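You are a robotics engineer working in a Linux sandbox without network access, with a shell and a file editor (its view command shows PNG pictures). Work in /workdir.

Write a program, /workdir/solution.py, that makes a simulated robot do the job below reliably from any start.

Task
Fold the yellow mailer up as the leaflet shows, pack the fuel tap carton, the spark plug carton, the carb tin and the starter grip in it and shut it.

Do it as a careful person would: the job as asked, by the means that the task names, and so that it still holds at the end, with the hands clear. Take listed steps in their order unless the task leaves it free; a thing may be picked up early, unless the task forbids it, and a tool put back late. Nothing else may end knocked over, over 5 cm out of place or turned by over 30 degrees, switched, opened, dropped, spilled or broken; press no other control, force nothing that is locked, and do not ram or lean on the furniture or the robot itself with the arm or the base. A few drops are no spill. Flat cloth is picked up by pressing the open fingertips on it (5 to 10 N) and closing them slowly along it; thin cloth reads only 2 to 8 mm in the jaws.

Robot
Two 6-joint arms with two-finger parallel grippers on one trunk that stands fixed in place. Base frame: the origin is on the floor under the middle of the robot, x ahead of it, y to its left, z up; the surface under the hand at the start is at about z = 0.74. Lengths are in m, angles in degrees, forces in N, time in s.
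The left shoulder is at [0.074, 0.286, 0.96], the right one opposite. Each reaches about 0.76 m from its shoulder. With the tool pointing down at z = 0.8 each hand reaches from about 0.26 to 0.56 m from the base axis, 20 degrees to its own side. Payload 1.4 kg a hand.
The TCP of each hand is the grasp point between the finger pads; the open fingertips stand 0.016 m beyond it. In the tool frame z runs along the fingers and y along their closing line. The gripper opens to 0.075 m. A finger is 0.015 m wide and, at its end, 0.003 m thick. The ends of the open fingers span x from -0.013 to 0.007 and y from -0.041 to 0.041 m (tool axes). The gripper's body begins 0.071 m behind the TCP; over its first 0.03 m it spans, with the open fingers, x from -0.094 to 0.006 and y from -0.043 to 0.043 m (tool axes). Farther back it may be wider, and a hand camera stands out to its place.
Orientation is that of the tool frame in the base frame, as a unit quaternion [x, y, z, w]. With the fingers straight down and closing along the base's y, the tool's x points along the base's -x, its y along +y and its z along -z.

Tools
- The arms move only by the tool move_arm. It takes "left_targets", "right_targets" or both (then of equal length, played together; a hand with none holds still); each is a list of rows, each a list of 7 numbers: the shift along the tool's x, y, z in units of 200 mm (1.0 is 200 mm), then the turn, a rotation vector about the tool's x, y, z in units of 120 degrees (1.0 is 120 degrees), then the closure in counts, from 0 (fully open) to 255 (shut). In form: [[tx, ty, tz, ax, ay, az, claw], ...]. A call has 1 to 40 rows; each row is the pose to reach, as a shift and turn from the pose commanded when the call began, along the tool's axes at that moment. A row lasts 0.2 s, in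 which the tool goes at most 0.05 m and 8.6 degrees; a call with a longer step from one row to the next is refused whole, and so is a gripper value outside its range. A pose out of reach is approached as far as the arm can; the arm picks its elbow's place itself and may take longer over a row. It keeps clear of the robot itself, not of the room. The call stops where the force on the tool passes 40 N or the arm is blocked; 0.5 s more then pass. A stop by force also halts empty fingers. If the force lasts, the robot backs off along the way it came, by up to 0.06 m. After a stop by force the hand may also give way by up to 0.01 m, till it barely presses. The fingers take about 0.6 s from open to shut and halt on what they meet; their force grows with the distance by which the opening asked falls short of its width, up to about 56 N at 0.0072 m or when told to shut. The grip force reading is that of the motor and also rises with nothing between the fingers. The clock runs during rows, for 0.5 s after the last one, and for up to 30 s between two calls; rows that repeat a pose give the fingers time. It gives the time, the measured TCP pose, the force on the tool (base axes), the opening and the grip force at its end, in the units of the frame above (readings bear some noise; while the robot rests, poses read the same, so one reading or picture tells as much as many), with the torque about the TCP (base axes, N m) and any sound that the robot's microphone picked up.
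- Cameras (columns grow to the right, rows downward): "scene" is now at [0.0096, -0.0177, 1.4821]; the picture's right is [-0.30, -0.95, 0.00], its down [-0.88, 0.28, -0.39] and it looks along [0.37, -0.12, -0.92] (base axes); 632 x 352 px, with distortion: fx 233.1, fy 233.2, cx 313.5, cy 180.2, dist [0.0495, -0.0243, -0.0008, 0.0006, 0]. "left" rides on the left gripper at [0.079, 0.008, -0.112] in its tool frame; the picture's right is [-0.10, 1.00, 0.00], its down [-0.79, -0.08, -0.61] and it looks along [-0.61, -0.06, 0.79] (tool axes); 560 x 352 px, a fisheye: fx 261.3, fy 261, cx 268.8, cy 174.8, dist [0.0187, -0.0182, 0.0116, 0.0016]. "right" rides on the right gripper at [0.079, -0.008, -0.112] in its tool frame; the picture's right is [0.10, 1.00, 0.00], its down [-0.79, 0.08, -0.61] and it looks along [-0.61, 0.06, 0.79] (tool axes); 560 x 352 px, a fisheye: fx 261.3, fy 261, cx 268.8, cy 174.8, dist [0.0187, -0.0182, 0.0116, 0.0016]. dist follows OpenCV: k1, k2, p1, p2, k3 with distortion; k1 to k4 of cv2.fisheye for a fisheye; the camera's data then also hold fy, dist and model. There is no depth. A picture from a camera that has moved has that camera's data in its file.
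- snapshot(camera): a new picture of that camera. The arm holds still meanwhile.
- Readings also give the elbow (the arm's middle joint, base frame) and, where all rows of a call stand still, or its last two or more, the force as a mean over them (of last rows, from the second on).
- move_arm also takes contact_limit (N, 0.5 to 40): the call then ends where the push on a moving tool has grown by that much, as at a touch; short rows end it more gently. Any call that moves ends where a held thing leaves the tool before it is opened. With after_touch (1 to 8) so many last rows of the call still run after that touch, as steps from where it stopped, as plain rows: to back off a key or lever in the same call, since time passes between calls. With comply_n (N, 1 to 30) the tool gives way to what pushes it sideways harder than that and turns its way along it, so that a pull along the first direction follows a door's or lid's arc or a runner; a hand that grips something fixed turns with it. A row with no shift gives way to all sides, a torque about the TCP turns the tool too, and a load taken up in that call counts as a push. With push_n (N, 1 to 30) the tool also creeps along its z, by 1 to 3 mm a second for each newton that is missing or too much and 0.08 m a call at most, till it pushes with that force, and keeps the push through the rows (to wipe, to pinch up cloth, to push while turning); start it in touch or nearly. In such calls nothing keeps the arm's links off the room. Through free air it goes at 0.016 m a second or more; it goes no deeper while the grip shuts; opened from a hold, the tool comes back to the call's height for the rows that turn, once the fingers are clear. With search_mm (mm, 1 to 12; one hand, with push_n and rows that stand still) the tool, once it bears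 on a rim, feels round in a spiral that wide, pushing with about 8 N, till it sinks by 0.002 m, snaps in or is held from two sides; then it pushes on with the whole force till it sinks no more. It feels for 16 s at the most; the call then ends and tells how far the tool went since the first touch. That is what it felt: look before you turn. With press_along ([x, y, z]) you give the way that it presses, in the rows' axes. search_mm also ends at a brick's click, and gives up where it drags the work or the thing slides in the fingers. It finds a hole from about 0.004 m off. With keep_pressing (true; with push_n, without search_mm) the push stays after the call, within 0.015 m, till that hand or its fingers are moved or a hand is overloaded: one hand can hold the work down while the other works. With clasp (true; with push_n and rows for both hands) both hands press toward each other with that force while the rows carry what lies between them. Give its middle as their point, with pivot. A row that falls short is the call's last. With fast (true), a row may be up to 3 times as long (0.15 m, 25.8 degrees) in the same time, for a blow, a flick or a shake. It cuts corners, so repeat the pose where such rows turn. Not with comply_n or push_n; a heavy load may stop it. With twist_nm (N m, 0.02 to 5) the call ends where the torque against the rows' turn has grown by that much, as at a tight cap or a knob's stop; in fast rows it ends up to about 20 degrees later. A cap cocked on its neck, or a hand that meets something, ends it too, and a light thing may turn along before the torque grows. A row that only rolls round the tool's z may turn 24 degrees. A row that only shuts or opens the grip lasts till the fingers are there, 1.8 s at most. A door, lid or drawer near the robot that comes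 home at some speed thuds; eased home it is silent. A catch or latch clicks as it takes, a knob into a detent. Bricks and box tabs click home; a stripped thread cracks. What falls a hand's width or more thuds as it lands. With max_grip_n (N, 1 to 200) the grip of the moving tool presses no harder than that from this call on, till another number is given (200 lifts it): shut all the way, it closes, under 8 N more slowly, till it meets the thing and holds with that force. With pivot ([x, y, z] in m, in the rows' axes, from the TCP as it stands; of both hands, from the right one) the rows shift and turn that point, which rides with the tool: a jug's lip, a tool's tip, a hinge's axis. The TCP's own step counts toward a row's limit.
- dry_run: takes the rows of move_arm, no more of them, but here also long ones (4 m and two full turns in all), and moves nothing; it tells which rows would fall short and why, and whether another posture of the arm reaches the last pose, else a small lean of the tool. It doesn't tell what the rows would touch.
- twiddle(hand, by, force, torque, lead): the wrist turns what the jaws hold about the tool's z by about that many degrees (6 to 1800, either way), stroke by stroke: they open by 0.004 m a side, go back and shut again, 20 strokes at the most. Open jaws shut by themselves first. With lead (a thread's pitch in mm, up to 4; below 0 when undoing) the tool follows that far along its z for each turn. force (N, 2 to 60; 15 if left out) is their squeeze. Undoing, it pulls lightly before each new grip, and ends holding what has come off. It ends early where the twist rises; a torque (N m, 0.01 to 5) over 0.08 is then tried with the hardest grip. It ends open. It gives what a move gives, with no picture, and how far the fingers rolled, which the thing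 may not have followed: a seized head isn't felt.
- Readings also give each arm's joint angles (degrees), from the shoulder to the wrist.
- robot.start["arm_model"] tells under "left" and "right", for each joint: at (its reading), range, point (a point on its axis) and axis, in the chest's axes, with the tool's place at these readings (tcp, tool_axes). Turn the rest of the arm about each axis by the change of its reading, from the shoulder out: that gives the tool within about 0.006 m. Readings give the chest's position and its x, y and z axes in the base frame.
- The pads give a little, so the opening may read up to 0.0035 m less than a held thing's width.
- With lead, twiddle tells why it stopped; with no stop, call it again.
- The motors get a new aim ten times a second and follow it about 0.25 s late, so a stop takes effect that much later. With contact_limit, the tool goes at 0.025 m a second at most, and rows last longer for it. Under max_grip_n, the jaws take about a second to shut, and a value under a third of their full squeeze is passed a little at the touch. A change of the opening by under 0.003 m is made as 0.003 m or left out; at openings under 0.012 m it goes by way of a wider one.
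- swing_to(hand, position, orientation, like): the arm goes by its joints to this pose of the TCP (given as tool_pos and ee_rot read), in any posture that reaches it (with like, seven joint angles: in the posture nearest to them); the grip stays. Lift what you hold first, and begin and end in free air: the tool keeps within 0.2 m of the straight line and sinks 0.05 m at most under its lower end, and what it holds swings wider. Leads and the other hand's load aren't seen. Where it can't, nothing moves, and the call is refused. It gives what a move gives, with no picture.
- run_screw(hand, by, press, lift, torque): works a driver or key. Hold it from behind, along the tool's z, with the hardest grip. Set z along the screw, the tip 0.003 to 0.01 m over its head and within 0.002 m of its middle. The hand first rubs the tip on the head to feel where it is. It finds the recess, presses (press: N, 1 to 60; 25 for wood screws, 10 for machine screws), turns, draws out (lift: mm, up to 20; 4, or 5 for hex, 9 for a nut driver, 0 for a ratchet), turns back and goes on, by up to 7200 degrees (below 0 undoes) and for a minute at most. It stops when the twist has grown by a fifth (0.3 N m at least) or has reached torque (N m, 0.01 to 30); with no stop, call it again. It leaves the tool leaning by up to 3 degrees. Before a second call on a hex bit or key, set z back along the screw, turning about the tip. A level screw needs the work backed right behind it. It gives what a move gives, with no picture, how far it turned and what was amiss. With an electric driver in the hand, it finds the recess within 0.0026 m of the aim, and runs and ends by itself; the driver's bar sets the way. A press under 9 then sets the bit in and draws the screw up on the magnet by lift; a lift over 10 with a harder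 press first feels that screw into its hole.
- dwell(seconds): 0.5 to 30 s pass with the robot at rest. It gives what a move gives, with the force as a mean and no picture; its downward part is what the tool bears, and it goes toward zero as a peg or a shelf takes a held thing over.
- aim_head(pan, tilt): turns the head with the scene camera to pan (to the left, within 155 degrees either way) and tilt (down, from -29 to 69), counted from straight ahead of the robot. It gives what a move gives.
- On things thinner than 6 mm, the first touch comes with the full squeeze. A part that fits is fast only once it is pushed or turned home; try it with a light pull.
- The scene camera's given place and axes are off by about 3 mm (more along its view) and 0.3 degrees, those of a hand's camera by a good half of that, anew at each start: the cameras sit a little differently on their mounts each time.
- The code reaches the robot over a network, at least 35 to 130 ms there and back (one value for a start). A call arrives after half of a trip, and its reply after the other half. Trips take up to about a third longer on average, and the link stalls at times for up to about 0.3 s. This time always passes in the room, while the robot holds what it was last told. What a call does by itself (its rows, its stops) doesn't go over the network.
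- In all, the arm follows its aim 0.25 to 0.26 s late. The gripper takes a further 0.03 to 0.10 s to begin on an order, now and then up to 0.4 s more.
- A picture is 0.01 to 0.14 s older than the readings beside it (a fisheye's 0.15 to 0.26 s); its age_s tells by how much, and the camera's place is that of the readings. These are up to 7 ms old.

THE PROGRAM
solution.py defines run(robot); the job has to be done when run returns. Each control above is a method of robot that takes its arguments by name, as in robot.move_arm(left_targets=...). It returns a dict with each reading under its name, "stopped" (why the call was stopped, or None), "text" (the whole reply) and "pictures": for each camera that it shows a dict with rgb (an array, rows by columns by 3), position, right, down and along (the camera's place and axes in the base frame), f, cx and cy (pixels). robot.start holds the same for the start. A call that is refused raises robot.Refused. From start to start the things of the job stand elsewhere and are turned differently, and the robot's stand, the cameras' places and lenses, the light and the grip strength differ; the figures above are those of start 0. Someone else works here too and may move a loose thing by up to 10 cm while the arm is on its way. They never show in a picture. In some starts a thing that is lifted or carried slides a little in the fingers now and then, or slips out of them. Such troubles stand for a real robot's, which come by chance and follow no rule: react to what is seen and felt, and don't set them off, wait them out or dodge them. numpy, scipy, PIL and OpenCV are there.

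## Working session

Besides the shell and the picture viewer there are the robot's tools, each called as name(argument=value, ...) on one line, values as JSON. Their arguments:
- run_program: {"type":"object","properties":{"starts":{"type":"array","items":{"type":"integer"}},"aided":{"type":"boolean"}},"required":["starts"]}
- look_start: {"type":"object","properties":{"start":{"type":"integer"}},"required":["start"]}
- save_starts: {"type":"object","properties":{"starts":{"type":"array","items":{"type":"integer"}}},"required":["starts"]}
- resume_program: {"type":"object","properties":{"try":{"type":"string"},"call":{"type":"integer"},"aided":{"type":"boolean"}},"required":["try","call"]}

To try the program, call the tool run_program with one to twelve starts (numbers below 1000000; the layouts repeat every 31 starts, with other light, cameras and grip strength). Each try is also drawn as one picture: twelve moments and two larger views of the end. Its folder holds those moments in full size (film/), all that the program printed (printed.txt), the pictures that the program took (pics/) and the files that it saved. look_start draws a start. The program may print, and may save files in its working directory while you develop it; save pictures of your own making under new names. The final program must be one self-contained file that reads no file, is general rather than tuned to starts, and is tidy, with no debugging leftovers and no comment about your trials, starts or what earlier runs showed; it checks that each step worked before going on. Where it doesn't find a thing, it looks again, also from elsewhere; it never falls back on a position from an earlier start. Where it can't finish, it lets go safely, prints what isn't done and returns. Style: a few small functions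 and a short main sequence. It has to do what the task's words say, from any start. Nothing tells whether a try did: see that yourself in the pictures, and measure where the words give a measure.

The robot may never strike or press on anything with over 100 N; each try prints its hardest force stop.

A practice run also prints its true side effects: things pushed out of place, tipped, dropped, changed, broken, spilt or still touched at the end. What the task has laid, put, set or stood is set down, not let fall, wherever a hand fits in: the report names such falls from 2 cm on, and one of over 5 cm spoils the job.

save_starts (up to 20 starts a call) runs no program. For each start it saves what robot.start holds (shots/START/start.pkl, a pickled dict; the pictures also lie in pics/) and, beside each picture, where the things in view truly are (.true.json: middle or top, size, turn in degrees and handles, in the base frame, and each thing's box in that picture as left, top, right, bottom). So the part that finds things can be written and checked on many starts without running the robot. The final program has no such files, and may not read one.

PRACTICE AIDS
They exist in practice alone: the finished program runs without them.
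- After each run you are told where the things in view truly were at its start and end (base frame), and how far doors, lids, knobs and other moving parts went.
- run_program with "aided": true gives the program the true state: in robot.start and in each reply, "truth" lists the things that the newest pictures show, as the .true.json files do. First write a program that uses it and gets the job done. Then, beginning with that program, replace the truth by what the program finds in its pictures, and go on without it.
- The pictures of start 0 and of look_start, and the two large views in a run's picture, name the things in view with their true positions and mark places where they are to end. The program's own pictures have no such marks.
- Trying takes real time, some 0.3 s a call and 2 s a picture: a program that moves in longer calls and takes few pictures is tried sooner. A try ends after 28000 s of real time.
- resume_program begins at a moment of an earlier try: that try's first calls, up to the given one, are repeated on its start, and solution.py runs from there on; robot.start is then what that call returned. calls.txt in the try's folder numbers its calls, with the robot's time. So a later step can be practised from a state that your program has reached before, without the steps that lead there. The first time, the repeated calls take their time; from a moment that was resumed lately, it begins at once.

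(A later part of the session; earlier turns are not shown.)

```bash
cd /workdir; cat s/f_items.py s/g_flat.py
```

```text
def blue(view):
    return view.red - view.blue < -0.1


def black(view):
    return view.black & ~ndimage.binary_dilation(ndimage.binary_opening(blue(view)), iterations=7)


# Each item's colour in a picture, how much of it has that colour, the points (x, y) that it covers, its size along y
# and z, and its place in the mailer (x, y, its tilt towards the lid and the hand's yaw).
Item = namedtuple('Item', 'name colour share covers width height slot')
ITEMS = [Item('fuel tap carton', lambda view: view.red - view.green < -0.2, 0.35,
              lambda x, y: (abs(x) < 33) & (abs(y) < 21), 42, 22, (21, -39, -5, 90)),
         Item('carb tin', lambda view: view.red - view.green > 0.8, 0.7,
              lambda x, y: np.hypot(x, y) < 24.5, 49, 19, (-26, -49, 0, 0)),
         Item('starter grip', black, 0.8,
              lambda x, y: (abs(x) < np.where(y < 0, 38, 10)) & (abs(y) < 20), 40, 19, (22, 39, -6, 90)),
         Item('spark plug carton', blue, 0.35,
              lambda x, y: (abs(x) < 44) & (abs(y) < 12), 24, 22, (-25, 26, 3, 90))]
TIN = ITEMS[1]


def spot(item, views, points):
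    """How well the item fits the pictures on this patch of table (1 at best), and where."""
    step = points[1, 0, 0] - points[0, 0, 0]
    points = points + EZ * item.height / 2
    disc = cv2.getStructuringElement(cv2.MORPH_ELLIPSE, (int(9 / step) * 2 + 1,) * 2)
    shown, bare, seen = 0, 0, 0
    for view in views:
        colour, warm, visible = top_view(view, np.array([item.colour(view), view.warm, ~view.hidden]) & ~view.hidden, points) > 0.5
        colour = cv2.morphologyEx(np.uint8(colour), cv2.MORPH_CLOSE, disc)
        shown, bare, seen = shown + colour, bare + warm * (1 - colour), seen + (visible | colour)
    solid = cv2.GaussianBlur(np.float32((seen - bare) / (seen + bare + 1e-6)), (0, 0), 2 / step)
    coloured = np.float32(shown / (seen + 1e-6) / item.share)
    span = np.arange(-(63 // step), 63 // step + 1) * step
    best = 0, None
    for yaw in np.arange(0, 360, 2 * step):
        inside = np.uint8(item.covers(*np.moveaxis(np.dstack(np.meshgrid(span, span, indexing='ij')) @ turn(EZ, yaw)[:2, :2], -1, 0)))
        around = cv2.dilate(inside, disc, iterations=2) - inside
        fit = cv2.filter2D(solid, -1, inside / inside.sum() - around / around.sum())
        fit *= np.minimum(cv2.filter2D(coloured, -1, inside / inside.sum()), 1) ** 2
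        if fit.max() > best[0]:
            best = fit.max(), on_table(*points[fit > 0.995 * fit.max()].mean(0)[:2], yaw)
    return best


ASIDE = tip(280, -420, 210)
OUTLOOKS = [ASIDE, tip(300, -340, 170, yaw=-35), tip(310, -260, 170, yaw=10, pitch=5), tip(300, -330, 150, yaw=75, pitch=5)]


def search(rig, item):
    """Looks for an item all over the table, from several places."""
    views = []
    for outlook in OUTLOOKS:
        rig.travel(BOTH, outlook, base=TABLE)
        views += rig.pictures('scene', 'left', 'right').values()
    fit, place = spot(item, views, GRID)
    if fit < 0.08:
        raise Trouble(f'the {item.name} is not in sight')
    rig.places[item] = place


def jaws(item, yaw, pitch, lean=0):
    """The hand round an item, in the item's frame."""
    opening = min(item.width + 32, 75)
    point = tip(0, 0, 13 + opening / 2 * abs(np.sin(np.radians(lean))), yaw, pitch, lean, opening)
    return point._replace(pose=point.pose @ shift(z=8))


def fits(rig, side, point, base):
    """Whether the hand can come down to this way point, clear of the stand and of the things at the back."""
    arm = rig.arms[side]
    q = arm.MIDDLE * [0, 1, 1, 1, 1, 0]
    for height in (0, HOVER):
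        try:
            q = arm.reach(rig.place(side, moved(point, z=height), base).pose, q, slack=0)
        except Trouble:
            return False
        balls = arm.outline(arm.actual(q), point.opening)
        if min(off_stand(balls), (rig.clearance(balls) - balls[:, 3]).min()) < 8 or np.abs(q[:, None] - arm.range).min() < 5:
            return False
    return True


HOVER = 95
# The hand's pitch, lean and skew on an item, the plainest first.
GRASPS = sorted(itertools.product((15, 0, 30, -15, 42, -30), (0, 8, -8, 15, -15), (0, 12, -12, 25, -25)),
                key=lambda grasp: abs(grasp[0] - 15) / 15 + abs(grasp[1]) / 4 + abs(grasp[2]) / 8)


def choose_grasp(rig, item):
    """A hand for an item, and its yaw, pitch and lean on it."""
    x, y, yaw = place_of(rig.places[item])
    side = LEFT if y > 0 else RIGHT
    headings = [0, 180] if item is not TIN else range(0, 360, 20)
    headings = sorted(headings, key=lambda heading: -np.cos(np.radians(heading - side * yaw)))
    for (pitch, lean, skew), heading in itertools.product(GRASPS, headings):
        if fits(rig, side, jaws(item, heading + skew, pitch, lean), rig.places[item]):
            return side, (heading + skew, pitch, lean)
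    raise Trouble(f'the {item.name} is out of reach')


def sight(rig, side, item):
    """Where the hand's camera shows an item, near where it was; None if it is not there."""
    x, y, _ = place_of(rig.places[item])
    views = rig.pictures(rig.arms[side].name).values()
    for size in (180, 330):
        fit, place = spot(item, views, grid(max(x, rig.edge + size / 2 - 50), y, size, size, 1.5))
        if fit > 0.35:
            return place


def find_again(rig, side, item):
    """Measures an item's place anew; tells whether it lay under the hand, as expected."""
    before, place = rig.places[item], sight(rig, side, item)
    if place is None:
        search(rig, item)
        return False
    rig.places[item] = place
    return np.linalg.norm(place[:2, 3] - before[:2, 3]) < 20


def holds(rig, side, item):
    return abs(rig.arms[side].width - item.width) < 9


def pick(rig, item):
    """Takes an item from the table; gives the hand and its way point in the item's frame."""
    for _ in range(4):
        side, grasp = choose_grasp(rig, item)
        rig.travel(side, moved(jaws(item, *grasp), z=HOVER), base=rig.places[item])
        if not find_again(rig, side, item):
            continue
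        place, (side, grasp) = rig.places[item], choose_grasp(rig, item)
        point = jaws(item, *grasp)
        rig.travel(side, moved(point, z=45), base=place)
        rig.go(side, point, base=place)
        rig.wait()
        if rig.where(side)[2] < point.pose[2, 3] + 7:
            point = moved(point, opening=0)
            rig.go(side, point, base=place, max_grip_n=25)
            rig.go(side, moved(point, z=35), base=place)
            if holds(rig, side, item):
                return side, point
            rig.go(side, moved(point, z=2), moved(jaws(item, *grasp), z=2), base=place)
        rig.lift(side, 60)
    raise Trouble(f'the {item.name} could not be picked up')


def set_down(rig, side, item, point, base):
    """Lowers the held item to this place and lets go of it there."""
    rig.go(side, moved(point, z=14), base=base, pace=12)
    arm = rig.arms[side]
    trail = arm.tips(arm.aim[0])[:3, 3] - arm.tips(arm.q)[:3, 3]
    rig.places[item], base = base, shift(*np.clip(trail[:2], -6, 6), -2) @ base
    rig.go(side, point, base=base, pace=4)
    held, loose = holds(rig, side, item), moved(point, opening=min(arm.width + 12, 75))
    rig.go(side, loose, base=base)
    rig.go(side, moved(loose, z=HOVER), base=base, pace=12)
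    if not held:
        lost(rig, item)


def lost(rig, item):
    search(rig, item)
    raise Trouble(f'the {item.name} slipped out of the fingers')


def in_the_way(rig, item):
    return abs(rig.places[item][1, 3]) < 405


def put_aside(rig, item):
    """Moves an item out of the space that the folding needs."""
    side, point = pick(rig, item)
    others = np.array([place[:2, 3] for other, place in rig.places.items() if other is not item])
    heading = -side * np.degrees(np.arctan2(-point.pose[1, 0], -point.pose[0, 0]))
    spots = [on_table(x, side * 455, side * slant - heading) for slant in (0, 25, -25, 50, -50) for x in (335, 450, 390)]
    spots.sort(key=lambda at: -min(110, np.linalg.norm(others - at[:2, 3], axis=1).min()))
    for at in spots:
        if fits(rig, side, point, at):
            rig.travel(side, moved(point, z=40), base=at)
            set_down(rig, side, item, point, at)
            return find_again(rig, side, item)
    raise Trouble(f'there is no room for the {item.name}')


TOUR = [tip(330, -160, 120), tip(310, -210, 100, 0, 12, 50), tip(370, -190, 100, 0, 0, 58), tip(370, -210, 140, 55, 15, 22),
        tip(370, -220, 110, 90, 28, -5), tip(420, -230, 160, 90, 18, -25), tip(330, -200, 110, 90, 0, 5),
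        tip(390, -230, 130, 40, 28, 10), tip(340, -150, 120, -20, 15, 25)]


def table_edge(view):
    """How near to the robot the table is plainly seen."""
    strip = grid(270, 0, 260, 500, 3)
    light = np.median(top_view(view, [view.red * view.warm], strip)[0], axis=1)
    return strip[light < light[-10:].mean() - 0.4, 0, 0].max(initial=180)


def survey(rig):
    """Looks at the flat blank from many postures, which calibrates the arms, and finds the items and the leaflet."""
    rig.travel(BOTH, ASIDE, base=TABLE)
    rig.robot.aim_head(pan=0, tilt=62)
    rig.eye.find(rig.pictures('scene')['scene'])
    views = []
    for point in [ASIDE] + TOUR:
        rig.travel(BOTH, point, base=TABLE)
        pictures = rig.pictures('scene', 'left', 'right')
        rig.eye.calibrate(pictures)
        views.append(pictures)
    rig.box, rig.edge = rig.eye.box, min(table_edge(views[0]['scene']), rig.eye.mailer()[0][:, 0].min() + 40)
    bare = np.any([top_view(each['scene'], [each['scene'].warm], GRID)[0] > 0.5 for each in views], axis=0)
    blobs, _ = ndimage.label(~bare & (GRID[..., 0] > 480))
    rig.room = 3 * ndimage.distance_transform_edt(bare | ~np.isin(blobs, np.setdiff1d(blobs[-1], 0)))
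    for item in ITEMS:
        fit, rig.places[item] = spot(item, [view for each in views for view in each.values()], GRID)
        if fit < 0.1:
            search(rig, item)


def clear_table(rig):
    for item in sorted(ITEMS, key=lambda item: -abs(rig.places[item][1, 3])):
        if in_the_way(rig, item):
            put_aside(rig, item)
    finish(rig, {})


def between(a, b, share):
    """A place of the mailer on the way from one to another."""
    middle = shift(90)
    return nudge(a @ middle, share * gap(a @ middle, b @ middle)) @ inv(middle)


def drag(rig, goal, spots, **tilt):
    """Presses a fingertip of each hand on the card at these spots of the mailer and slides it to the goal."""
    def point(side, share, z, push=0, pull=0):
        x, y, _ = apply(between(rig.box, goal, share), spots[side])
        way = unit(apply(goal, spots[side]) - apply(rig.box, spots[side])) * [1, -side, 0]
        return tip(x, -side * y, z, force=push * (pull * way - EZ), **tilt)

    rig.move({side: [point(side, 0, 60)] for side in BOTH}, 30, TABLE, straight=False)
    rig.move({side: [point(side, 0, 12), point(side, 0, 3), point(side, 0, 3, 8.5)] for side in BOTH}, 5, TABLE)
    rig.move({side: [point(side, share, 3, 8.5, 0.45) for share in np.linspace(0, 1, 5)] for side in BOTH}, 6, TABLE)
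    rig.move({side: [point(side, 1, 3, 4), point(side, 1, 3), point(side, 1, 60)] for side in BOTH}, 6, TABLE)
    rig.box = goal


def awkwardness(rig, goal):
    """How badly the flat blank would lie there for raising the back wall, and how near it would come to the leaflet."""
    yaw = place_of(goal)[2]
    rims = np.vstack(RIMS)[::3]
    gaps = [rig.clearance(apply(between(rig.box, goal, share), rims)).min() for share in np.linspace(0, 1, 5)]
    ahead = apply(goal, (-82, 20, 0))[0] - max(262, rig.edge + 30)
    return (abs(ahead) / (4 if ahead < 0 else 15) + abs(apply(goal, (90, 0, 0))[1]) / 50 + abs(yaw) / 6
            + max(0, 20 - gaps[-1]) / 2 + max(0, min(15, gaps[0]) - min(gaps)) / 2)


def better_places(rig):
    """Clearly better places for the flat blank that one drag can reach, the best first."""
    now = place_of(rig.box)[2]
    yaws = {np.clip(yaw, now - most, now + most) for yaw in (0, 8, 16) for most in (20, 35)}
    goals = [on_table(x, y, yaw) @ shift(-90) for x in range(405, 496, 10) for y in range(0, 121, 20) for yaw in yaws]
    costs = np.array([awkwardness(rig, goal) for goal in goals])
    return [goals[i] for i in np.argsort(costs)[:(costs < awkwardness(rig, rig.box) - 2).sum()]]


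FLAPS = np.array([(x, side * y, 0) for x, y in ((-98, 40), (-98, 132), (0, 200), (0, 135), (98, 132), (205, 122), (286, 40)) for side in BOTH])


def drag_spot(rig, side, goal):
    """The flap farthest to a hand's side on which it can go along to the goal, if there is one."""
    x, y, _ = apply(between(rig.box, goal, 0.5), FLAPS).T
    for flap in FLAPS[np.argsort(abs(x - 370) - side * y)[:5]]:
        ends = [apply(at, flap) for at in (rig.box, goal)]
        if all(end[0] > rig.edge + 20 and fits(rig, side, tip(end[0], -side * end[1], 3, pitch=5, lean=10), TABLE) for end in ends):
            return flap


def square_up(rig):
    """Slides and turns the flat blank until its lid points away from the robot."""
    for _ in range(7):
        for goal in better_places(rig)[:30]:
            spots = {side: drag_spot(rig, side, goal) for side in BOTH}
            if all(at is not None for at in spots.values()):
                drag(rig, goal, spots, pitch=5, lean=10)
                finish(rig, {})
                break
        else:
            return


def hold_down(rig, x, y, force, **tilt):
    """Presses the right hand's fingertips on the card."""
    rig.travel(RIGHT, tip(x, y, 70, **tilt))
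    rig.go(RIGHT, tip(x, y, 12, **tilt), tip(x, y, 2, **tilt), tip(x, y, 2, force=-force * EZ, **tilt), pace=5)


def moment(angle, rest=0):
    """The torque (N mm) that holds the front or back wall at this angle, when it would spring back to rest."""
    def fresh(angle):
        return 210 * np.interp(angle, (0, 20, 55, 180), (0, 1.4, 2.1, 2.4))

    return fresh(angle) if rest < 1 else np.clip(fresh(rest / 0.6) * (angle - rest) / (rest / 0.6 - rest), 0, fresh(angle))


def finish(rig, expected):
    """Takes the hands away from the mailer and looks at it."""
    rig.park()
    rig.look(expected)


def bend_ear(rig):
    """Curls up the left back ear by its edge, so that a finger can get under the blank."""
    def edge(y, z, force=(0, 0, 0)):
        return tip(92, y, z, lean=15, opening=30, finger=-1, force=force)

    def bent(angle):
        cos, sin, lifting = np.cos(np.radians(angle)), np.sin(np.radians(angle)), min(1, angle / 15)
        return edge(-104.9 - 60 * cos, 1.5 + 60 * sin, (0, 4.5 * cos + lifting * sin, lifting * cos - 4.5 * sin))

    hold_down(rig, 50, 45, 16, lean=28, pitch=18, yaw=-20)
    rig.travel(LEFT, edge(-178, 40))
    rig.go(LEFT, edge(-178, 10))
    rig.go(LEFT, edge(-176, 1, (0, 0, -4)), edge(-176, 1, (0, 4, -4)), edge(-161, 1, (0, 4, -4)), edge(-165, 1, (0, 4.5, -2)),
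           *map(bent, (10, 20, 30, 42)), pace=3)
    rig.wait(2)
    rig.go(LEFT, moved(bent(42)), edge(-190, 45))
    rig.lift(RIGHT)
    finish(rig, {('back ear', LEFT): 14})
    if rig.angles['back ear', LEFT] < 5:
        raise Trouble('the ear has not curled up')


def wedge(x, y, z, force=(0, 0, 0), opening=55):
    """One finger laid low, to go under the card."""
    return tip(x, y, z, pitch=12, lean=55, opening=opening, finger=-1, force=force)


def start_front(rig):
    """Creases the front wall: holds it down and lifts the rest of the blank."""
    def lifting(angle, share=1):
        pose = turn(-EY, angle, (-66.5, 0, 1.5))
        return wedge(*apply(pose, (112, -112, 2)), pose[:3, 2] * share * (moment(angle) / 178 + 0.6))

    def holding(angle, force):
        return tip(*apply(panel_poses({'front': angle})['front'], (-82, 20, 2 + angle / 12)), 90, 10, -8, force=-force * EZ)

    hold_down(rig, -82, 20, 18, yaw=90, pitch=10, lean=-8)
    rig.travel(LEFT, wedge(112, -180, 40))
    rig.go(LEFT, wedge(112, -180, 12))
    rig.go(LEFT, wedge(112, -175, 3), wedge(112, -114, 3), pace=4)
    rig.go(LEFT, *map(lifting, range(10, 71, 10)))
    rig.wait(12)
    rig.move({LEFT: [lifting(55, 0.6), lifting(40, 0.3), lifting(28, 0.2), lifting(14, 0.2), lifting(0, 0)],
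              RIGHT: [holding(0, 12), holding(0, 5), holding(10, 5), holding(22, 5), holding(34, 5)]})
    rig.go(LEFT, wedge(112, -180, 5), wedge(112, -195, 40))
    rig.lift(RIGHT)
    finish(rig, {'front': 33, ('back ear', LEFT): 17})


def start_back(rig):
    """Creases the back wall from underneath."""
    def under(angle, y=-95, rest=0, push=2, opening=55):
        pose = panel_poses({'back': angle})['back']
        return wedge(*apply(pose, (118, y, 1)), pose[:3, :3] @ (0, push, moment(angle, rest) / 51.5), opening)

    hold_down(rig, 50, 45, 16, lean=28, pitch=18, yaw=-20)
    rig.travel(LEFT, wedge(118, -182, 40))
    rig.go(LEFT, wedge(118, -182, 12))
    rig.go(LEFT, wedge(118, -178, 4), wedge(118, -130, 3), wedge(118, -105, 4, (0, 2, 0)), wedge(118, -95, 5, (0, 4, 0)),
           *map(under, (15, 30, 45, 62)), pace=4)
    rig.wait(2)
    rig.go(LEFT, under(30, -100, 30, 0, 68), under(22, -185, 30, 0, 75), moved(under(22, -200, opening=75), z=30), pace=6)
    rig.lift(RIGHT)
    finish(rig, {'back': 30, 'lid': 0, ('back ear', LEFT): 17})


def behind_lid(angle, radius, y, rest, pull=0, lean=62, pitch=-9):
    """The fingertips behind the lid, pushing it and the back wall to this angle."""
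    torque = moment(angle, rest)
    at = apply(panel_poses({'back': angle, 'lid': torque * (1 - 63 / radius) / 15})['lid'], (66.5 + radius, y, -4))
    out = unit((at - (66.5, 0, 0)) * (1, 0, 1))
    return tip(*at, pitch=pitch, lean=lean, force=np.cross(out, EY) * torque / radius - out * pull)


def raise_back(rig):
    """Pushes the back wall past upright by the lid."""
    rest = rig.angles['back']
    hold_down(rig, -18, 25, 18, yaw=90, lean=-24, pitch=22)
    rig.travel(LEFT, behind_lid(rest - 10, 110, -185, rest))
    rig.go(LEFT, behind_lid(rest - 10, 110, -122, rest), behind_lid(rest, 110, -115, rest))
    for angle, radius, y, pull in ((35, 110, -104, 0), (50, 108, -95, 1), (65, 100, -85, 2.5), (80, 95, -75, 3),
                                   (95, 90, -70, 3), (108, 88, -70, 2)):
        if angle > rest:
            rig.go(LEFT, behind_lid(angle, radius, y, rest, pull))
    rig.insist(LEFT)
    rig.wait(10)
    rig.go(LEFT, behind_lid(92, 90, -70, 64), behind_lid(76, 95, -80, 64), behind_lid(54, 110, -95, 64), behind_lid(50, 110, -190, 64))
    rig.lift(RIGHT, 70)
    finish(rig, {'back': 62, 'lid': 2})


def overbend_back(rig):
    """Bends the back wall far enough over that it springs back to upright."""
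    rest = max(58, rig.angles['back'])
    rig.travel(RIGHT, tip(0, -210, 120, lean=22))
    hold_down(rig, 20, -183, 20, lean=22)
    rig.travel(LEFT, behind_lid(rest - 12, 125, -195, rest, 0, 66, -8))
    rig.go(LEFT, behind_lid(rest - 10, 135, -70, rest, 0, 66, -8), behind_lid(rest, 135, -65, rest, 0, 66, -8))
    for angle, radius, y, pull, lean in ((80, 135, -60, 0.5, 66), (92, 125, -50, 1.5, 66), (104, 112, -40, 2.5, 62), (116, 100, -30, 3.5, 56),
                                         (128, 90, -15, 4, 45), (138, 82, -5, 3.5, 38), (146, 78, 0, 2, 33)):
        if angle > rest:
            rig.go(LEFT, behind_lid(angle, radius, y, rest, pull, lean, -8), pace=6)
    rig.wait(30)
    rig.go(LEFT, *[behind_lid(angle, radius, y, 90, 0, lean, -8) for angle, radius, y, lean in (
        (135, 86, -5, 40), (120, 100, -25, 54), (105, 115, -40, 62), (90, 130, -65, 66), (75, 130, -90, 66), (70, 130, -190, 66))])
    rig.lift(RIGHT, 60)
    finish(rig, {'back': 86, 'lid': 2})


def work_place(rig):
    """Where the mailer is to stand for the rest of the job: straight ahead, or as far to the left as the leaflet asks."""
    places = [on_table(418, y) for y in range(0, 71, 10)]
    return next((at for at in places if rig.clearance(apply(at, [(140, -200, 0), (140, -100, 0)])).min() > 45), places[-1])


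def off(rig, goal):
    miss = place_of(inv(goal) @ rig.box)
    return abs(miss[0]) > 10 or abs(miss[1]) > 15 or abs(miss[2]) > 4


def slide_to(rig, goal):
    """Slides the mailer by its two flat side walls."""
    for _ in range(3):
        if off(rig, goal):
            rig.travel(BOTH, tip(-20, -230, 110, lean=15))
            drag(rig, goal, {side: (0, side * 195, 0) for side in BOTH}, lean=15)
            rig.travel(BOTH, tip(-30, -220, 130, lean=25))
            finish(rig, {})


def slide_to_work_place(rig):
    if not rig.holder:
        slide_to(rig, work_place(rig))


def draw_near(rig):
    x, y, yaw = place_of(rig.box)
    slide_to(rig, on_table(max(318, rig.edge + 45), y, yaw))
```

```bash
cd /workdir; cat s/h_walls.py s/i_shut.py s/j_main.py
```

```text
def on_front(angle, opening=0, lean=None, above=0, press=0):
    """The jaws round the front wall at this angle."""
    at = apply(panel_poses({'front': angle})['front'], (-100.5, -70, 3))
    return tip(*at + above * EZ, 90, 28, angle - 90 if lean is None else lean, opening, -1, -press * EZ)


def let_go_of_front(rig):
    side, rig.holder = rig.holder, None
    if side:
        loose = moved(rig.aim(side), opening=36)
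        rig.go(side, loose, loose)
        rig.go(side, moved(loose, 0, -10, 55), pace=10)
        rig.park(side)


def hold_front(rig, side):
    """Pinches the front wall, stands it upright and holds the mailer down by it."""
    if rig.holder == side:
        return
    if rig.holder:
        point = tip(-67.5, -70, 35, yaw=90, pitch=28, opening=36)
        rig.travel(side, moved(point, -15, -60, 90), moved(point, 0, -10, 55))
        rig.go(side, point, moved(point, opening=0), moved(point, opening=0), max_grip_n=200)
        rig.move({side: [on_front(93, press=10)], -side: [moved(rig.aim(-side), opening=36)]}, 4)
        let_go_of_front(rig)
    else:
        angle = rig.angles['front']
        lean, opening, end = max(angle - 90, -25), np.interp(angle, (30, 60), (32, 40)), max(angle, 65)
        point = on_front(angle, opening, lean, 4)
        rig.travel(side, moved(point, -25, -60, 90), moved(point, -20, 0, 42))
        rig.go(side, point, pace=5)
        rig.go(side, on_front(angle, opening / 2 + 3, lean, 3), on_front((angle + end) / 2, opening / 3, lean, press=2),
               *[on_front(end, 0, lean, press=4)] * 2, pace=4, max_grip_n=200)
        rig.go(side, on_front(93, press=10), pace=4)
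    rig.holder = side
    if rig.arms[side].width < 1.5:
        raise Trouble('the front wall is not in the jaws')
    rig.look({'front': 90})


def on_ear(rig, name, angle, x, rest=0, **hand):
    """The fingertips on the outside of an ear at this angle."""
    pose = panel_poses({'front': 90, 'back': rig.angles['back'], (name, RIGHT): angle})[name, RIGHT]
    return tip(*apply(pose, (x, -150.9, -3)), force=pose[:3, 2] * np.clip((angle - rest) / 25, 0, 2), **hand)


def fold_back_ear(rig, side):
    def push(angle, rest=0):
        return on_ear(rig, 'back ear', angle, 103, rest,
                      pitch=np.interp(angle, (0, 60, 90), (15, 36, 52)), lean=np.interp(angle, (60, 120), (56, 0)))

    hold_front(rig, -side)
    rig.travel(side, moved(push(-30), -40, -80, 50), moved(push(-30), 0, -60, 20))
    rig.go(side, push(-30), *map(push, range(-10, 156, 15)))
    rig.wait(15)
    rig.go(side, *[push(angle, 100) for angle in range(135, 50, -20)], pace=10)
    rig.go(side, moved(push(55), -40, -50, 60), pace=15)
    rig.park(side)
    rig.look({('back ear', side): 90, 'back': rig.angles['back'] - 4})


def fold_front_ear(rig, side):
    def push(angle, opening=72, rest=0):
        return on_ear(rig, 'front ear', angle, -97, rest, yaw=90, pitch=40, opening=opening, finger=-1)

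    hold_front(rig, -side)
    rig.travel(side, moved(push(-25), 0, -30, 80))
    rig.go(side, push(-25), *map(push, range(0, 121, 15)), push(140, 50), push(160, 24))
    rig.wait(10)
    rig.go(side, push(140, 50, 100), *[push(angle, rest=100) for angle in range(115, 50, -20)], pace=10)
    rig.go(side, moved(push(55), 0, -40, 70), pace=15)
    rig.park(side)
    rig.look({('front ear', side): 90})


def chain(side, outer, top, inner):
    """The angles of a side wall's three creases."""
    return {('outer', side): outer, ('top', side): top, ('inner', side): inner}


def on_chain(outer, top, inner, lean=55, push=0, pull=0, depth=3, opening=0):
    """A fingertip behind a side wall's end. With no opening given, the other finger stays outside the outer wall."""
    pose = panel_poses(chain(RIGHT, outer, top, inner))['inner', RIGHT]
    at, force = apply(pose, (-8, -222.1, -depth)), pose[:3, 2] * push + pose[:3, 1] * pull
    if opening is None:
        opening, force = (at[1] + 110) / np.cos(np.radians(lean)), force * EZ
    return tip(*at, pitch=25, lean=lean, opening=opening, finger=1, force=force)


def raise_chain(rig, side, lifted, lowered):
    """Gets under a side wall while the other hand lifts the mailer, and swings it upright."""
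    def under(y, z=3):
        return tip(-35, y, z, pitch=15, lean=55)

    rig.travel(side, under(-270, 70))
    rig.go(-side, lifted, pace=4)
    rig.go(side, under(-262, 8), under(-258), under(-228), pace=5)
    rig.move({side: [on_chain(16, 0, 0, push=0.5), on_chain(22, 3, 3, push=1.5)], -side: lowered}, 5)
    rig.look(chain(side, 22, 3, 3))
    if rig.angles['outer', side] < 10:
        raise Trouble('the finger is not under the side wall')
    rig.go(side, *[on_chain(angle, bend, bend, push=push)
                   for angle, bend, push in ((30, 7, 2), (45, 9, 2.4), (60, 10, 2.6), (75, 10, 2.8), (90, 11, 3))])


def on_wall(opening=0, z=28, press=0, roll=0):
    """The jaws round a rolled side wall."""
    point = tip(-8, -105, z, pitch=25, opening=opening, force=-press * EZ)
    return point._replace(pose=turn(EX, roll, (0, -110, 0)) @ point.pose)


def roll_chain(rig, side):
    """Rolls an upright side wall over the ears and down between the jaws."""
    rig.go(side, on_chain(90, 30, 15, 40, 4.3), on_chain(90, 45, 15, 25, 5, -0.5, opening=70),
           on_chain(90, 60, 15, 20, 5.5, -1, opening=70), on_chain(90, 75, 15, 18, 6, -1, opening=None), pace=5)
    rig.go(side, *[on_chain(90, 88, inner, lean, 7, depth=1, opening=None)
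                   for inner, lean in ((22, 16), (34, 12), (47, 8), (62, 4), (77, 0))], pace=4)


def seat_wall(rig, side):
    """Squeezes a rolled wall flat, then strokes it downwards until both of its tabs have clicked into their slots."""
    before = rig.clicks
    for grip in (10, 14, 20):
        rig.go(side, tip(-8, -104, 22, 0, 25, -4, 18), *[tip(-8, -106, 22, 0, 25, -7, 0)] * 2, pace=3, max_grip_n=45)
        rig.go(side, on_wall(0, 22), on_wall(0, 22), max_grip_n=grip)
        rig.go(side, on_wall(0, 20, 1.4 * grip), on_wall(0, 14, 1.4 * grip), on_wall(0, 16), pace=4)
        if rig.clicks >= before + 2:
            break
        rig.go(side, on_wall(18, 16))
    rig.go(side, on_wall(30, 16), on_wall(30, 100))


def inspect_wall(rig, side):
    """A wall that stays upright once it is let go has latched, and fixes the creases that it encloses."""
    finish(rig, {**chain(side, 90, 82, 97), 'front': 89, 'back': 90})
    if rig.angles['outer', side] > 80:
        rig.known.update({**chain(side, 90, 82, 97), ('front ear', side): 90, ('back ear', side): 90, 'front': 89, 'back': 90})
        rig.look()


def raise_right_wall(rig):
    hold_front(rig, LEFT)
    held = rig.aim(LEFT)
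    raise_chain(rig, RIGHT, moved(held, z=28), [moved(held, z=5), held])
    rig.go(RIGHT, on_chain(70, 6, 6, push=1), on_chain(50, 4, 4), on_chain(36, 4, 4), pace=10)
    rig.go(RIGHT, moved(on_chain(36, 4, 4), 0, -30, 60), pace=15)
    rig.park(RIGHT)
    rig.look({**chain(RIGHT, 48, 5, 5), 'back': rig.angles['back'] - 5})


def nudge_back(rig):
    """Brings the back wall upright again by a touch on the lid's wing."""
    def touch(x, y=-135):
        return tip(x, y, 122, yaw=45, lean=42, pitch=42)

    rig.travel(RIGHT, touch(110, -230), touch(128, -185))
    rig.go(RIGHT, touch(128), touch(95), touch(74), pace=5)
    rig.wait(3)
    rig.go(RIGHT, touch(95), touch(100, -190), pace=6)


def roll_right_wall(rig):
    hold_front(rig, LEFT)
    nudge_back(rig)
    rig.travel(RIGHT, moved(on_chain(38, 4, 4), 0, -30, 50))
    rig.go(RIGHT, on_chain(38, 4, 4), *[on_chain(angle, bend, bend, push=push)
                                        for angle, bend, push in ((50, 5, 0.5), (62, 7, 1.5), (75, 9, 2.5), (90, 12, 3.2))])
    roll_chain(rig, RIGHT)
    seat_wall(rig, RIGHT)
    let_go_of_front(rig)
    inspect_wall(rig, RIGHT)


def hold_wall(rig, side):
    rig.travel(side, on_wall(30, 100))
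    rig.go(side, on_wall(30), on_wall(), on_wall(press=6), max_grip_n=20)


def let_go_of_wall(rig, side):
    rig.go(side, on_wall(), on_wall(30), on_wall(30, 100))


def lean_lid_back(rig):
    """Bends the lid back a little, so that its wing is clear of the left wall."""
    def push(angle, force=0):
        return tip(*apply(panel_poses({'back': 90, 'lid': angle})['lid'], (215, -40, 4)), yaw=25, pitch=45,
                   force=(force, 0, force * np.sin(np.radians(angle))))

    hold_wall(rig, RIGHT)
    rig.travel(LEFT, push(20))
    rig.go(LEFT, push(0), push(-15, 2), push(-36, 3.5))
    rig.wait(2)
    rig.go(LEFT, push(-15), push(10), pace=10)
    let_go_of_wall(rig, RIGHT)
    finish(rig, {'lid': -8})


def roll_left_wall(rig):
    hold_wall(rig, RIGHT)
    raise_chain(rig, LEFT, on_wall(roll=6), [on_wall(roll=1), on_wall(press=8)])
    roll_chain(rig, LEFT)
    seat_wall(rig, LEFT)
    let_go_of_wall(rig, RIGHT)
    inspect_wall(rig, LEFT)


def carry_to_work_place(rig):
    """Moves the made-up mailer by its two side walls."""
    if not off(rig, work_place(rig) @ shift(-5)):
        return
    rig.travel(BOTH, on_wall(30, 100))
    rig.go(BOTH, on_wall(30), on_wall(), on_wall(), on_wall(z=31), max_grip_n=20)
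    rig.box = work_place(rig) @ shift(-5)
    rig.go(BOTH, on_wall(z=31), on_wall(press=2), pace=5)
    let_go_of_wall(rig, BOTH)
    finish(rig, {})


def packed(rig, item):
    return (np.abs(place_of(inv(rig.box) @ rig.places[item])[:2]) < (60, 90)).all()


def pack(rig, item):
    """Sets an item down in its place in the mailer."""
    _, (_, pitch, lean) = choose_grasp(rig, item)
    if lean or pitch not in (0, 15):
        put_aside(rig, item)
    side, point = pick(rig, item)
    x, y, tilt, yaw = item.slot
    heading = -side * np.degrees(np.arctan2(-point.pose[1, 0], -point.pose[0, 0]))
    slot = rig.box @ shift(x, y, 3) @ turn(EY, tilt) @ turn(EZ, -side * yaw - heading)
    beside = rig.box @ shift(-30 - x, side * 200 - y) @ inv(rig.box) @ slot
    rig.travel(side, moved(point, z=42), base=beside)
    if not holds(rig, side, item):
        lost(rig, item)
    rig.go(side, moved(point, z=76), base=beside, pace=15)
    rig.go(side, moved(point, z=76), base=slot, pace=15)
    set_down(rig, side, item, point, slot)
    rig.park(side)


def panel(name, angles):
    """The pose of a panel of the lid, once the walls stand."""
    return panel_poses({'back': 88, **angles})[name]


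def pinch(name, angles, point, slant, opening=0, back=0, force=(0, 0, 0)):
    """The jaws round a panel of the lid, coming from its side at this slant."""
    ahead = np.array([-np.cos(np.radians(slant)), np.sin(np.radians(slant)), 0])
    pose = panel(name, angles) @ frame(np.c_[np.cross(EZ, ahead), EZ, ahead], (*point, 1.5)) @ shift(z=-back)
    return Tip(pose, opening, np.array(force, float))


def crease_tuck(rig):
    def hold(angle, lid, opening=0, back=0, press=0):
        return pinch('tuck', {'lid': lid, 'tuck': angle}, (290, -66), 77, opening, back, -press * EZ)

    lid, tuck = rig.angles['lid'], rig.angles['tuck']
    rig.travel(BOTH, hold(tuck, lid, 50, 50))
    rig.go(BOTH, hold(tuck, lid, 50), hold(tuck, lid), hold(tuck, lid), max_grip_n=20)
    rig.go(BOTH, *[hold(angle, -14, press=min(5, angle / 8)) for angle in (20, 40, 60, 80, 96) if angle > tuck], pace=5)
    rig.wait(10)
    rig.go(BOTH, hold(80, -12, press=3), hold(58, -10), hold(58, -10, 40), hold(58, -10, 40, 50))
    finish(rig, {'tuck': 54, 'lid': lid})


def crease_wings(rig):
    def hold(angle, opening=0, back=0):
        return pinch(('wing', RIGHT), {'lid': rig.angles['lid'], ('wing', RIGHT): angle}, (205, -124), 75, opening, back)

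    rig.travel(BOTH, hold(20, 64, 65))
    rig.go(BOTH, hold(20, 64), hold(20), hold(20), max_grip_n=20)
    rig.go(BOTH, *map(hold, (40, 60, 80, 94)))
    rig.wait(5)
    rig.go(BOTH, hold(75), hold(52), hold(52, 30), hold(52, 30, 60))
    finish(rig, {('wing', side): 53 for side in BOTH})


def flatten_wing(rig, side):
    """Squeezes a wing flat against the lid, so that it springs back to square."""
    def hold(opening, press=0):
        return tip(-25, -105, 36, pitch=35, opening=opening, force=-press * EZ)

    def straddle(y, front, opening, push=0):
        pose = pinch('lid', {'lid': rig.angles['lid']}, (203, y), 80).pose @ shift(0, front)
        return Tip(turn(EZ, -18, pose[:3, 3]) @ pose @ shift(0, -opening / 2), opening, push * EY)

    rig.travel(-side, moved(hold(30), -40, 0, 70))
    rig.go(-side, hold(30), hold(0), hold(0, 10), max_grip_n=20)
    rig.look()
    rig.travel(side, straddle(-165, 32, 50))
    rig.go(side, straddle(-125, 32, 50), straddle(-110, 32, 50, 0.5), straddle(-97, 32, 50, 2.5), straddle(-66, 32, 45, 2.5),
           straddle(-64, 7, 18), pace=5)
    rig.wait(4)
    rig.go(side, straddle(-70, 52, 72), straddle(-140, 52, 72))
    rig.go(-side, hold(0), hold(30), moved(hold(30), -40, 0, 70))
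    finish(rig, {('wing', side): 92, 'lid': rig.angles['lid']})


def on_lid(lid, tuck, lean=None, force=(0, 0, 0), radius=38, above=0, behind=0):
    """The front finger on the tuck flap. With no lean given, the other finger is on the lid, or so far behind it."""
    angles = {'lid': lid, 'tuck': tuck}
    front = apply(panel('tuck', angles), (259.5 + radius, 38, 0))
    span = apply(panel('lid', angles), (221.5, 38, -behind)) - front
    opening = 68
    if lean is None:
        lean, opening = -np.degrees(np.arctan2(span[2], span[0])), min(74, np.linalg.norm(span))
    return tip(*front + above * EZ, 90, 28, lean, opening, 1, force)


def on_top(lid, lean=-6, opening=70, press=0, above=0):
    """The rear finger on the lid."""
    return tip(*apply(panel('lid', {'lid': lid}), (221.5, 38, 0)) + above * EZ, 90, 28, lean, opening, -1, -press * EZ)


def steer_tuck(rig):
    """Lowers the lid by its tuck flap and, with the other hand behind the mailer, steers the flap behind the front wall."""
    def backstop(x, y, z, press=0):
        return tip(x, y, z, yaw=6, lean=55, force=-press * EZ)

    lid, tuck = rig.angles['lid'], rig.angles['tuck']
    rig.travel(RIGHT, moved(on_lid(lid, tuck, -28, radius=30), -30, -60, 50), on_lid(lid, tuck, -28, radius=30, above=22))
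    rig.go(RIGHT, on_lid(lid, tuck, -28, radius=30, above=4))
    rig.go(RIGHT, *[on_lid(*angles, lean, -2 * EZ, radius, 2) for angles, lean, radius in (
        ((10, 58), -22, 30), ((25, 62), -12, 33), ((38, 64), -2, 36)) if angles[0] > lid], on_lid(46, 64, force=-1.5 * EZ), pace=5)
    rig.travel(LEFT, backstop(80, -150, 70))
    rig.go(LEFT, backstop(84, -100, 15), backstop(78, -40, 10), backstop(74, -40, 1), backstop(74, -40, 1, 10), pace=6)
    rig.go(RIGHT, *[on_lid(lid, tuck, force=(push, 0, -press), behind=behind) for lid, tuck, push, press, behind in (
        (48, 80, 1.5, 1, 12), (50, 95, 3, 1, 14), (52, 110, 3.5, 1, 8), (52, 120, 2.5, 1, 0), (54, 126, 1, 2, 0),
        (63, 124, 0.3, 2.5, 0), (70, 122, 0.3, 2.5, 0))], pace=4)
    rig.go(RIGHT, on_top(74, -22, 50, 4), on_top(78, -12, 66, 5), on_top(84, press=6), pace=4)
    rig.go(LEFT, backstop(74, -40, 1), backstop(84, -60, 12), backstop(84, -170, 70))


def shut(rig):
    """Gets the tuck flap in, presses the lid home and looks at the mailer from its sides."""
    lid = rig.angles['lid']
    if lid < 62:
        steer_tuck(rig)
    else:
        rig.travel(RIGHT, on_top(lid, above=60))
        rig.go(RIGHT, on_top(lid), pace=5)
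    rig.go(RIGHT, on_top(90, press=8), on_top(91, press=14), pace=4)
    rig.wait(30)
    rig.go(RIGHT, on_top(90), on_top(90, above=70))
    rig.park()
    rig.travel(BOTH, tip(15, -155, 185, yaw=88, pitch=40))
    rig.known.update({'tuck': 94, ('wing', LEFT): 92, ('wing', RIGHT): 92})
    rig.look({'lid': 85})


def withdraw(rig):
    """Opens jaws that grip something, and backs both hands away."""
    rig.holder = None
    for side, arm in rig.arms.items():
        point = moved(rig.aim(side))
        if arm.width > point.opening + 1.5:
            point = moved(point, opening=min(arm.width + 24, 75))
        out = point._replace(pose=point.pose @ shift(z=-55))
        with suppress(Trouble):
            rig.go(side, point, point, out, moved(out, z=30))
    rig.park()


def past(crease, angle):
    return lambda rig: rig.angles[crease] > angle


def always(rig):
    return True


def step(goal, check, *actions):
    return goal, check, [action if isinstance(action, tuple) else (action,) for action in actions]


NAME = {LEFT: 'left', RIGHT: 'right'}
STEPS = [step('find the mailer and the items', always, survey),
         step('make room', lambda rig: not any(in_the_way(rig, item) for item in ITEMS), clear_table),
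         step('crease the front wall', past('front', 18), square_up, bend_ear, start_front),
         step('crease the back wall', past('back', 15), start_back),
         step('raise the back wall', past('back', 50), draw_near, raise_back),
         step('stand the back wall upright', past('back', 80), draw_near, overbend_back),
         *[step(f'fold in the {NAME[side]} {ear}', past((ear, side), 70), slide_to_work_place, (fold, side))
           for side in BOTH for ear, fold in (('back ear', fold_back_ear), ('front ear', fold_front_ear))],
         step('raise the right wall', past(('outer', RIGHT), 30), raise_right_wall),
         step('roll the right wall in', past(('outer', RIGHT), 80), roll_right_wall),
         step('lean the lid back', always, lean_lid_back),
         step('roll the left wall in', past(('outer', LEFT), 80), roll_left_wall),
         *[step(f'pack the {item.name}', partial(packed, item=item), carry_to_work_place, (pack, item)) for item in ITEMS],
         step('fold the tuck flap', past('tuck', 40), crease_tuck),
         step('crease the wings', lambda rig: all(rig.angles['wing', side] > 35 for side in BOTH), crease_wings),
         *[step(f'fold in the {NAME[side]} wing', past(('wing', side), 75), (flatten_wing, side)) for side in BOTH],
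         step('shut the lid', past('lid', 85), shut)]


def carry_out(rig, check, actions):
    """Does a step until its check passes, three times at most."""
    for _ in range(3):
        try:
            for action, *arguments in actions:
                action(rig, *arguments)
            if check(rig):
                return True
        except Trouble as trouble:
            print(trouble)
            withdraw(rig)
            rig.look()
    return False
```

```bash
cd /workdir; cat s/z_dev.py; cat lg.sh lv.sh ed.py mk.sh lk.py mont.py
```

```text
import pickle,glob,os,time
_LOG=open('log.txt','w')
def log(*a): _LOG.write(' '.join(map(str,a))+'\n'); _LOG.flush()
np.set_printoptions(precision=1,suppress=True,linewidth=200)
TN={'front wall':'front','back wall':'back','lid':'lid','tuck flap':'tuck'}
for _n,_s in SIDE.items():
    for _a,_b in (('front ear','front ear'),('back ear','back ear'),('outer wall','outer'),('wall top','top'),('inner wall','inner'),('lid wing','wing')): TN[_n+' '+_a]=(_b,_s)
def sh(n): return n if isinstance(n,str) else 'LR'[n[1]<0]+{'front ear':'Fe','back ear':'Be'}.get(n[0],n[0][0])
def I(v): return '['+' '.join(str(int(round(x))) for x in v)+']'
class Count:
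    def __init__(s,r,n=0): s.r=r; s.n=n; s.start=r.start; s.Refused=r.Refused; s.t=0; s.truth={}; s.keep=[]
    def __getattr__(s,k):
        def f(**kw):
            s.n+=1
            try: r=getattr(s.r,k)(**kw)
            except s.Refused as e: log('   REFUSED',k,str(e)[:150]); raise
            if k=='swing_to': log('  . swing',s.n,round(r['time']-s.t,1),r['stopped'] or '')
            s.t=r.get('time',s.t); s.last=r
            if k=='snapshot':
                for t in r.get('truth',()): s.truth[t['name']]=t
            for l in r.get('text','').split('\n'):
                if any(w in l for w in ('click','thud','crack','out of reach','as far as','left the tool')): log('   TEXT',s.n,l[-110:])
            return r
        return f
def true_state(truth):
    T={t['name'][14:]:t for t in truth if t['name'].startswith('yellow mailer')}
    ang={TN[n]:t['now'] for n,t in T.items() if n in TN}
    def incl(n):
        a=np.array(T[n]['axis']); a*=np.sign(a[2]) or 1; r=np.degrees(np.arctan2(a[2],np.hypot(*a[:2])*np.sign(a[0]))); return 0 if r>178 else r
    if '' in T and T['']['tilt']<3:
        for n in T:
            if 'back ear' in n and 'back' not in ang: ang['back']=incl(n)
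            if 'front ear' in n and 'front' not in ang: ang['front']=180-incl(n) if incl(n)>1 else 0
        for n in T:
            if 'wing' in n and 'back' in ang and 'lid' not in ang: ang['lid']=incl(n)-ang['back']
    box=None
    if '' in T: t=T['']; box=on_table(1000*t['centre'][0],1000*t['centre'][1],t['yaw']+90)
    return box,ang,T
PICS=[]; FROM=''
class DevRig(Rig):
    gauge=None; said={}; verbose=True
    def move(s,ways,pace=8,base=None,straight=True,**kw):
        try: Rig.move(s,ways,pace,base,straight,**kw)
        except Trouble as e:
            log('STOP',s.robot.n,str(e)[:300],*[(I(s.where(k)),round(s.arms[k].width,1)) for k in ways]); raise
        if straight and s.verbose:
            for side,w in ways.items():
                a=s.arms[side]; T=s.place(side,w[-1],base).pose; m=[1,-side,1]
                log('  .',s.robot.n,'LR'[side<0],I(w[-1].pose[:3,3]),'e',I((a.tips(a.q)-T)[:3,3]@s.box[:3,:3]*m),'w',round(a.width))
    def play(s,rows,**kw):
        near=np.array([999.,999,999])
        for row in rows[::2]+rows[-1:]:
            O=[a.outline(a.nominal(row.get(k,a.aim)[0]),row.get(k,a.aim)[2]) for k,a in s.arms.items()]; B=np.vstack(O)
            near=np.minimum(near,(apart(*O),off_stand(B),999 if s.room is None else (s.clearance(B)-B[:,3]).min()))
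        if near.min()<8: log('   near',s.robot.n,I(near))
        return Rig.play(s,rows,**kw)
    def pictures(s,*cams):
        s.robot.truth={}; V=Rig.pictures(s,*cams); s.V=V; return V
    def look(s,expected=()):
        before=(s.eye.state.copy(),s.box); Rig.look(s,expected); s.report(expected,before)
    def report(s,expected=(),before=None):
        box,ang,T=true_state(s.robot.truth.values()); o=''
        if box is not None:
            if s.gauge is None: s.gauge=s.box@inv(box); log('gauge',place_of(s.box)-place_of(box))
            o='err'+I(place_of(inv(s.gauge@box)@s.box))+(f" tilt{T['']['tilt']}" if T['']['tilt']>1 else '')
        w=[f"{sh(n)}={a:.0f}"+(f"/{ang[n]:.0f}" if n in ang else '') for n,a in s.angles.items() if n in dict(expected) or abs(a-ang.get(n,a))>5 or abs(s.said.get(n,0)-ang.get(n,a))>3]
        s.said={n:ang.get(n,a) for n,a in s.angles.items()}
        log(f' look{len(PICS)} c{s.robot.n}',I(place_of(s.box)),o,f'mis{s.eye.misfit(s.V):.2f}',*w)
        PICS.append(dict(pics={n:pack_pic(v.picture) for n,v in s.V.items()},poses={n:v.pose for n,v in s.V.items()},truth=list(s.robot.truth.values()),q={k:a.q for k,a in s.arms.items()},before=before,expected=dict(expected),state=s.eye.state.copy()))
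    def peek(s,*cams):
        s.pictures(*cams); box,ang,T=true_state(s.robot.truth.values())
        log(' peek c%d'%s.robot.n,'' if box is None else 'box'+I(place_of(inv(s.box)@s.gauge@box))+f" tilt{T['']['tilt']}",*[f'{sh(n)}={a:.0f}' for n,a in ang.items() if abs(a-s.said.get(n,0))>1.2]); s.said.update(ang)
def pack_pic(p): return {**p,'rgb':cv2.imencode('.png',p['rgb'])[1]}
_spot=spot
def spot(item,views,points):
    f,p=_spot(item,views,points); t=RIG.robot.truth.get(item.name); o=''
    if t and p is not None:
        e=place_of(inv((RIG.gauge if RIG.gauge is not None else np.eye(4))@on_table(1000*t['centre'][0],1000*t['centre'][1],t['yaw']))@p); e[2]=(e[2]+90)%180-90; o='err'+I(e)
    log(' spot',RIG.robot.n,item.name[:5],f'{f:.2f}','' if p is None else I(place_of(p)),o); return f,p
_cg=choose_grasp
def choose_grasp(rig,item):
    r=_cg(rig,item)
    if r[1][1:]!=(15,0) or r[1][0]%180 and item is not TIN: log(' grasp',r)
    return r
def dump(rig):
    d={k:v for k,v in rig.__dict__.items() if k not in('robot','arms','V','eye','places')}
    return pickle.loads(pickle.dumps(dict(t=rig.robot.t,n=rig.robot.n,rig=d,places={i.name:p for i,p in rig.places.items()},state=rig.eye.state,cov=rig.eye.cov,arms={k:a.__dict__ for k,a in rig.arms.items()})))
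def load(S,cls):
    rig=cls.__new__(cls); rig.__dict__.update(S['rig']); rig.arms={}
    if 'known' not in S['rig']: rig.known={**chain(1,90,82,97),**chain(-1,90,82,97),'front':89,'back':90,**{(e,k):90 for e in ('front ear','back ear') for k in BOTH}} if S['stage']>13 else {}
    for k,d in S['arms'].items(): rig.arms[k]=a=Arm.__new__(Arm); a.__dict__.update(d)
    rig.eye=Tracker(rig.arms.values()); rig.eye.state[:]=S['state']; rig.eye.cov=S['cov']; rig.places={i:S['places'][i.name] for i in ITEMS if i.name in S['places']}
    return rig
def dev_run(robot,stages):
    global RIG
    if 'arm_model' in robot.start and robot.start['time']<0.01: rig=DevRig(Count(robot)); first=0
    else:
        S=min([s for f in sorted(glob.glob('/workdir/runs/%s*/st.pkl'%FROM))[::-1] for s in pickle.load(open(f,'rb'))],key=lambda s:abs(s['t']-robot.start['time'])); log('resume dt',S['t']-robot.start['time'])
        rig=load(S,DevRig); rig.robot=Count(robot,S['n']); first=S['stage']
    RIG=rig; states=[]
    try:
        for i,(goal,check,actions) in list(enumerate(stages))[first:]:
            def chk(rig):
                ok=check(rig)
                if not ok: log(' CHECK FAILED')
                return ok
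            if not carry_out(rig,chk,actions): raise Trouble(goal)
            rig.wait()
            log(f'== {i} {goal} c{rig.robot.n} t{rig.robot.t:.0f}')
            states.append(dict(dump(rig),stage=i+1))
    except Trouble as e: log('TROUBLE',e); rig.robot.snapshot(camera='scene')
    except Exception:
        import traceback; log('TROUBLE CRASH'); log(traceback.format_exc()[-700:])
    finally:
        pickle.dump(states,open('st.pkl','wb')); pickle.dump(PICS,open('pics.pkl','wb'))
def print(*a): log(' SAY',*a)
_survey=survey
def survey2(rig): _survey(rig); rig.report(); log('edge',round(rig.edge),'work',I(place_of(work_place(rig))))
STEPS[0]=step('survey',always,survey2)
# lg.sh RUNPREFIX [FROMSTEP] [v]: logs without (with) the move lines
for d in $(ls -d /workdir/runs/$1*); do echo "#### $(basename $d)"; 
awk -v from="${2:-0}" 'BEGIN{on=(from==0)} /^== /{if(!seen && $2>=from) on=1; seen=1} on{print} /^== /{if($2+1>=from) on=1}' $d/log.txt | { if [ -n "$3" ]; then cat; else grep -v '^  \.\|^ spot\|^ grasp'; fi; } | sed 's/; the commanded pose is now the measured one//; s/(the readings are from after the stop)//; s/err\[-*[0-2] -*[0-2] -*[01]\]//; s/mis0.0[0-7]//; s/array//' | cut -c1-300 | awk '/^==|^TROUBLE/{print " "$1,$2,$(NF-1),$NF; next}{printf "%s |",$0}' | tr -s ' '; tail -5 $d/printed.txt 2>/dev/null; done
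# lv.sh RUN STEP [maxchars]: all log lines of that step
sed -n "/^== $(($2-1)) /,/^== $2 /p" $(ls -d /workdir/runs/$1 /workdir/runs/$1* 2>/dev/null|sort|head -1)/log.txt | sed 's/; the commanded pose is now the measured one//; s/(the readings are from after the stop)//; s/array//; s/^  \. //; s/ e \[/e[/' | grep -v '^==' | tr -s ' ' | tr '\n' '|' | cut -c1-${3:-3000}; echo
def sub(f,*pairs):
    f='/workdir/'+(f if '.' in f else __import__('glob').glob('/workdir/s/'+f+'_*')[0][9:]); s=open(f).read()
    for a,b in zip(pairs[::2],pairs[1::2]):
        assert s.count(a)==1,(s.count(a),a); s=s.replace(a,b)
    open(f,'w').write(s)
def fn(f,name,new):
    "replaces a top-level function"
    import re
    f=__import__('glob').glob('/workdir/s/'+f+'_*')[0]; s=open(f).read()
    m=re.search(r'^def '+name+r'\(.*?(?=\n\n\n|\n?\Z)',s,re.S|re.M); assert m,name
    open(f,'w').write(s[:m.start()]+new.strip('\n')+s[m.end():] if new else s[:m.start()]+s[m.end()+3:])
cat s/[a-y]_*.py s/z_dev.py m.py > solution.py; python3 -m py_compile solution.py
"lk.py RUN look[:cam].. : the pictures of these looks with the fitted outline"
exec(open('vis.py').read())
d=sorted(glob.glob(f'runs/{sys.argv[1]}*'))[0]; P=pickle.load(open(d+'/pics.pkl','rb')); ims=[]; kw={}
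for a in sys.argv[2:]:
    if '=' in a: k,v=a.split('='); kw[k]=eval(v); continue
    i,_,c=a.partition(':'); p=P[int(i)]; tr=Tracker([]); tr.state[:]=p['state']
    for n,pic in p['pics'].items():
        if c and n[0] not in c: continue
        v=View({**pic,'rgb':cv2.imdecode(pic['rgb'],1)}); v.pose=p['poses'][n]; im=draw(tr,n,v); cv2.putText(im,f'{i}{n[0]}',(5,20),0,0.6,(255,0,0),2); ims.append(im)
show(ims,**kw)
import sys,cv2,glob,numpy as np,os
# mont.py RUNPREFIX idx... (picture indices in pics/, python slices allowed)  -> v/a.png
def mont(files,cols=3,s=1.0,out='v/a.png',crop=None):
    ims=[]
    for f in files:
        im=cv2.imread(f)
        if 'scene' not in f and '/film/' not in f: im=im[::-1,::-1].copy()
        else:
            im=im[:,36:596].copy() if crop is None else cv2.resize(im[crop[1]:crop[3],crop[0]:crop[2]],(560,352),interpolation=cv2.INTER_CUBIC)
        im=cv2.resize(im,(560,352))
        cv2.putText(im,os.path.basename(f)[:-4],(5,20),0,0.6,(255,0,0),2); ims.append(im)
    while len(ims)%cols: ims.append(np.zeros_like(ims[0]))
    o=np.vstack([np.hstack(ims[i:i+cols]) for i in range(0,len(ims),cols)])
    cv2.imwrite(out,cv2.resize(o,None,fx=s,fy=s,interpolation=cv2.INTER_CUBIC if s>1 else cv2.INTER_AREA))
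if __name__=='__main__':
    d=sorted(glob.glob(f'runs/{sys.argv[1]}*'))[-1]; fs=sorted(glob.glob(d+'/pics/*.png'))[(0 if "resumed" else 3):]
    sel=[]; kw={}
    for a in sys.argv[2:]:
        if '=' in a: k,v=a.split('='); kw[k]=eval(v)
        elif ':' in a: sel+=eval(f'fs[{a}]')
        else: sel.append(fs[int(a)])
    mont(sel,**kw)
```

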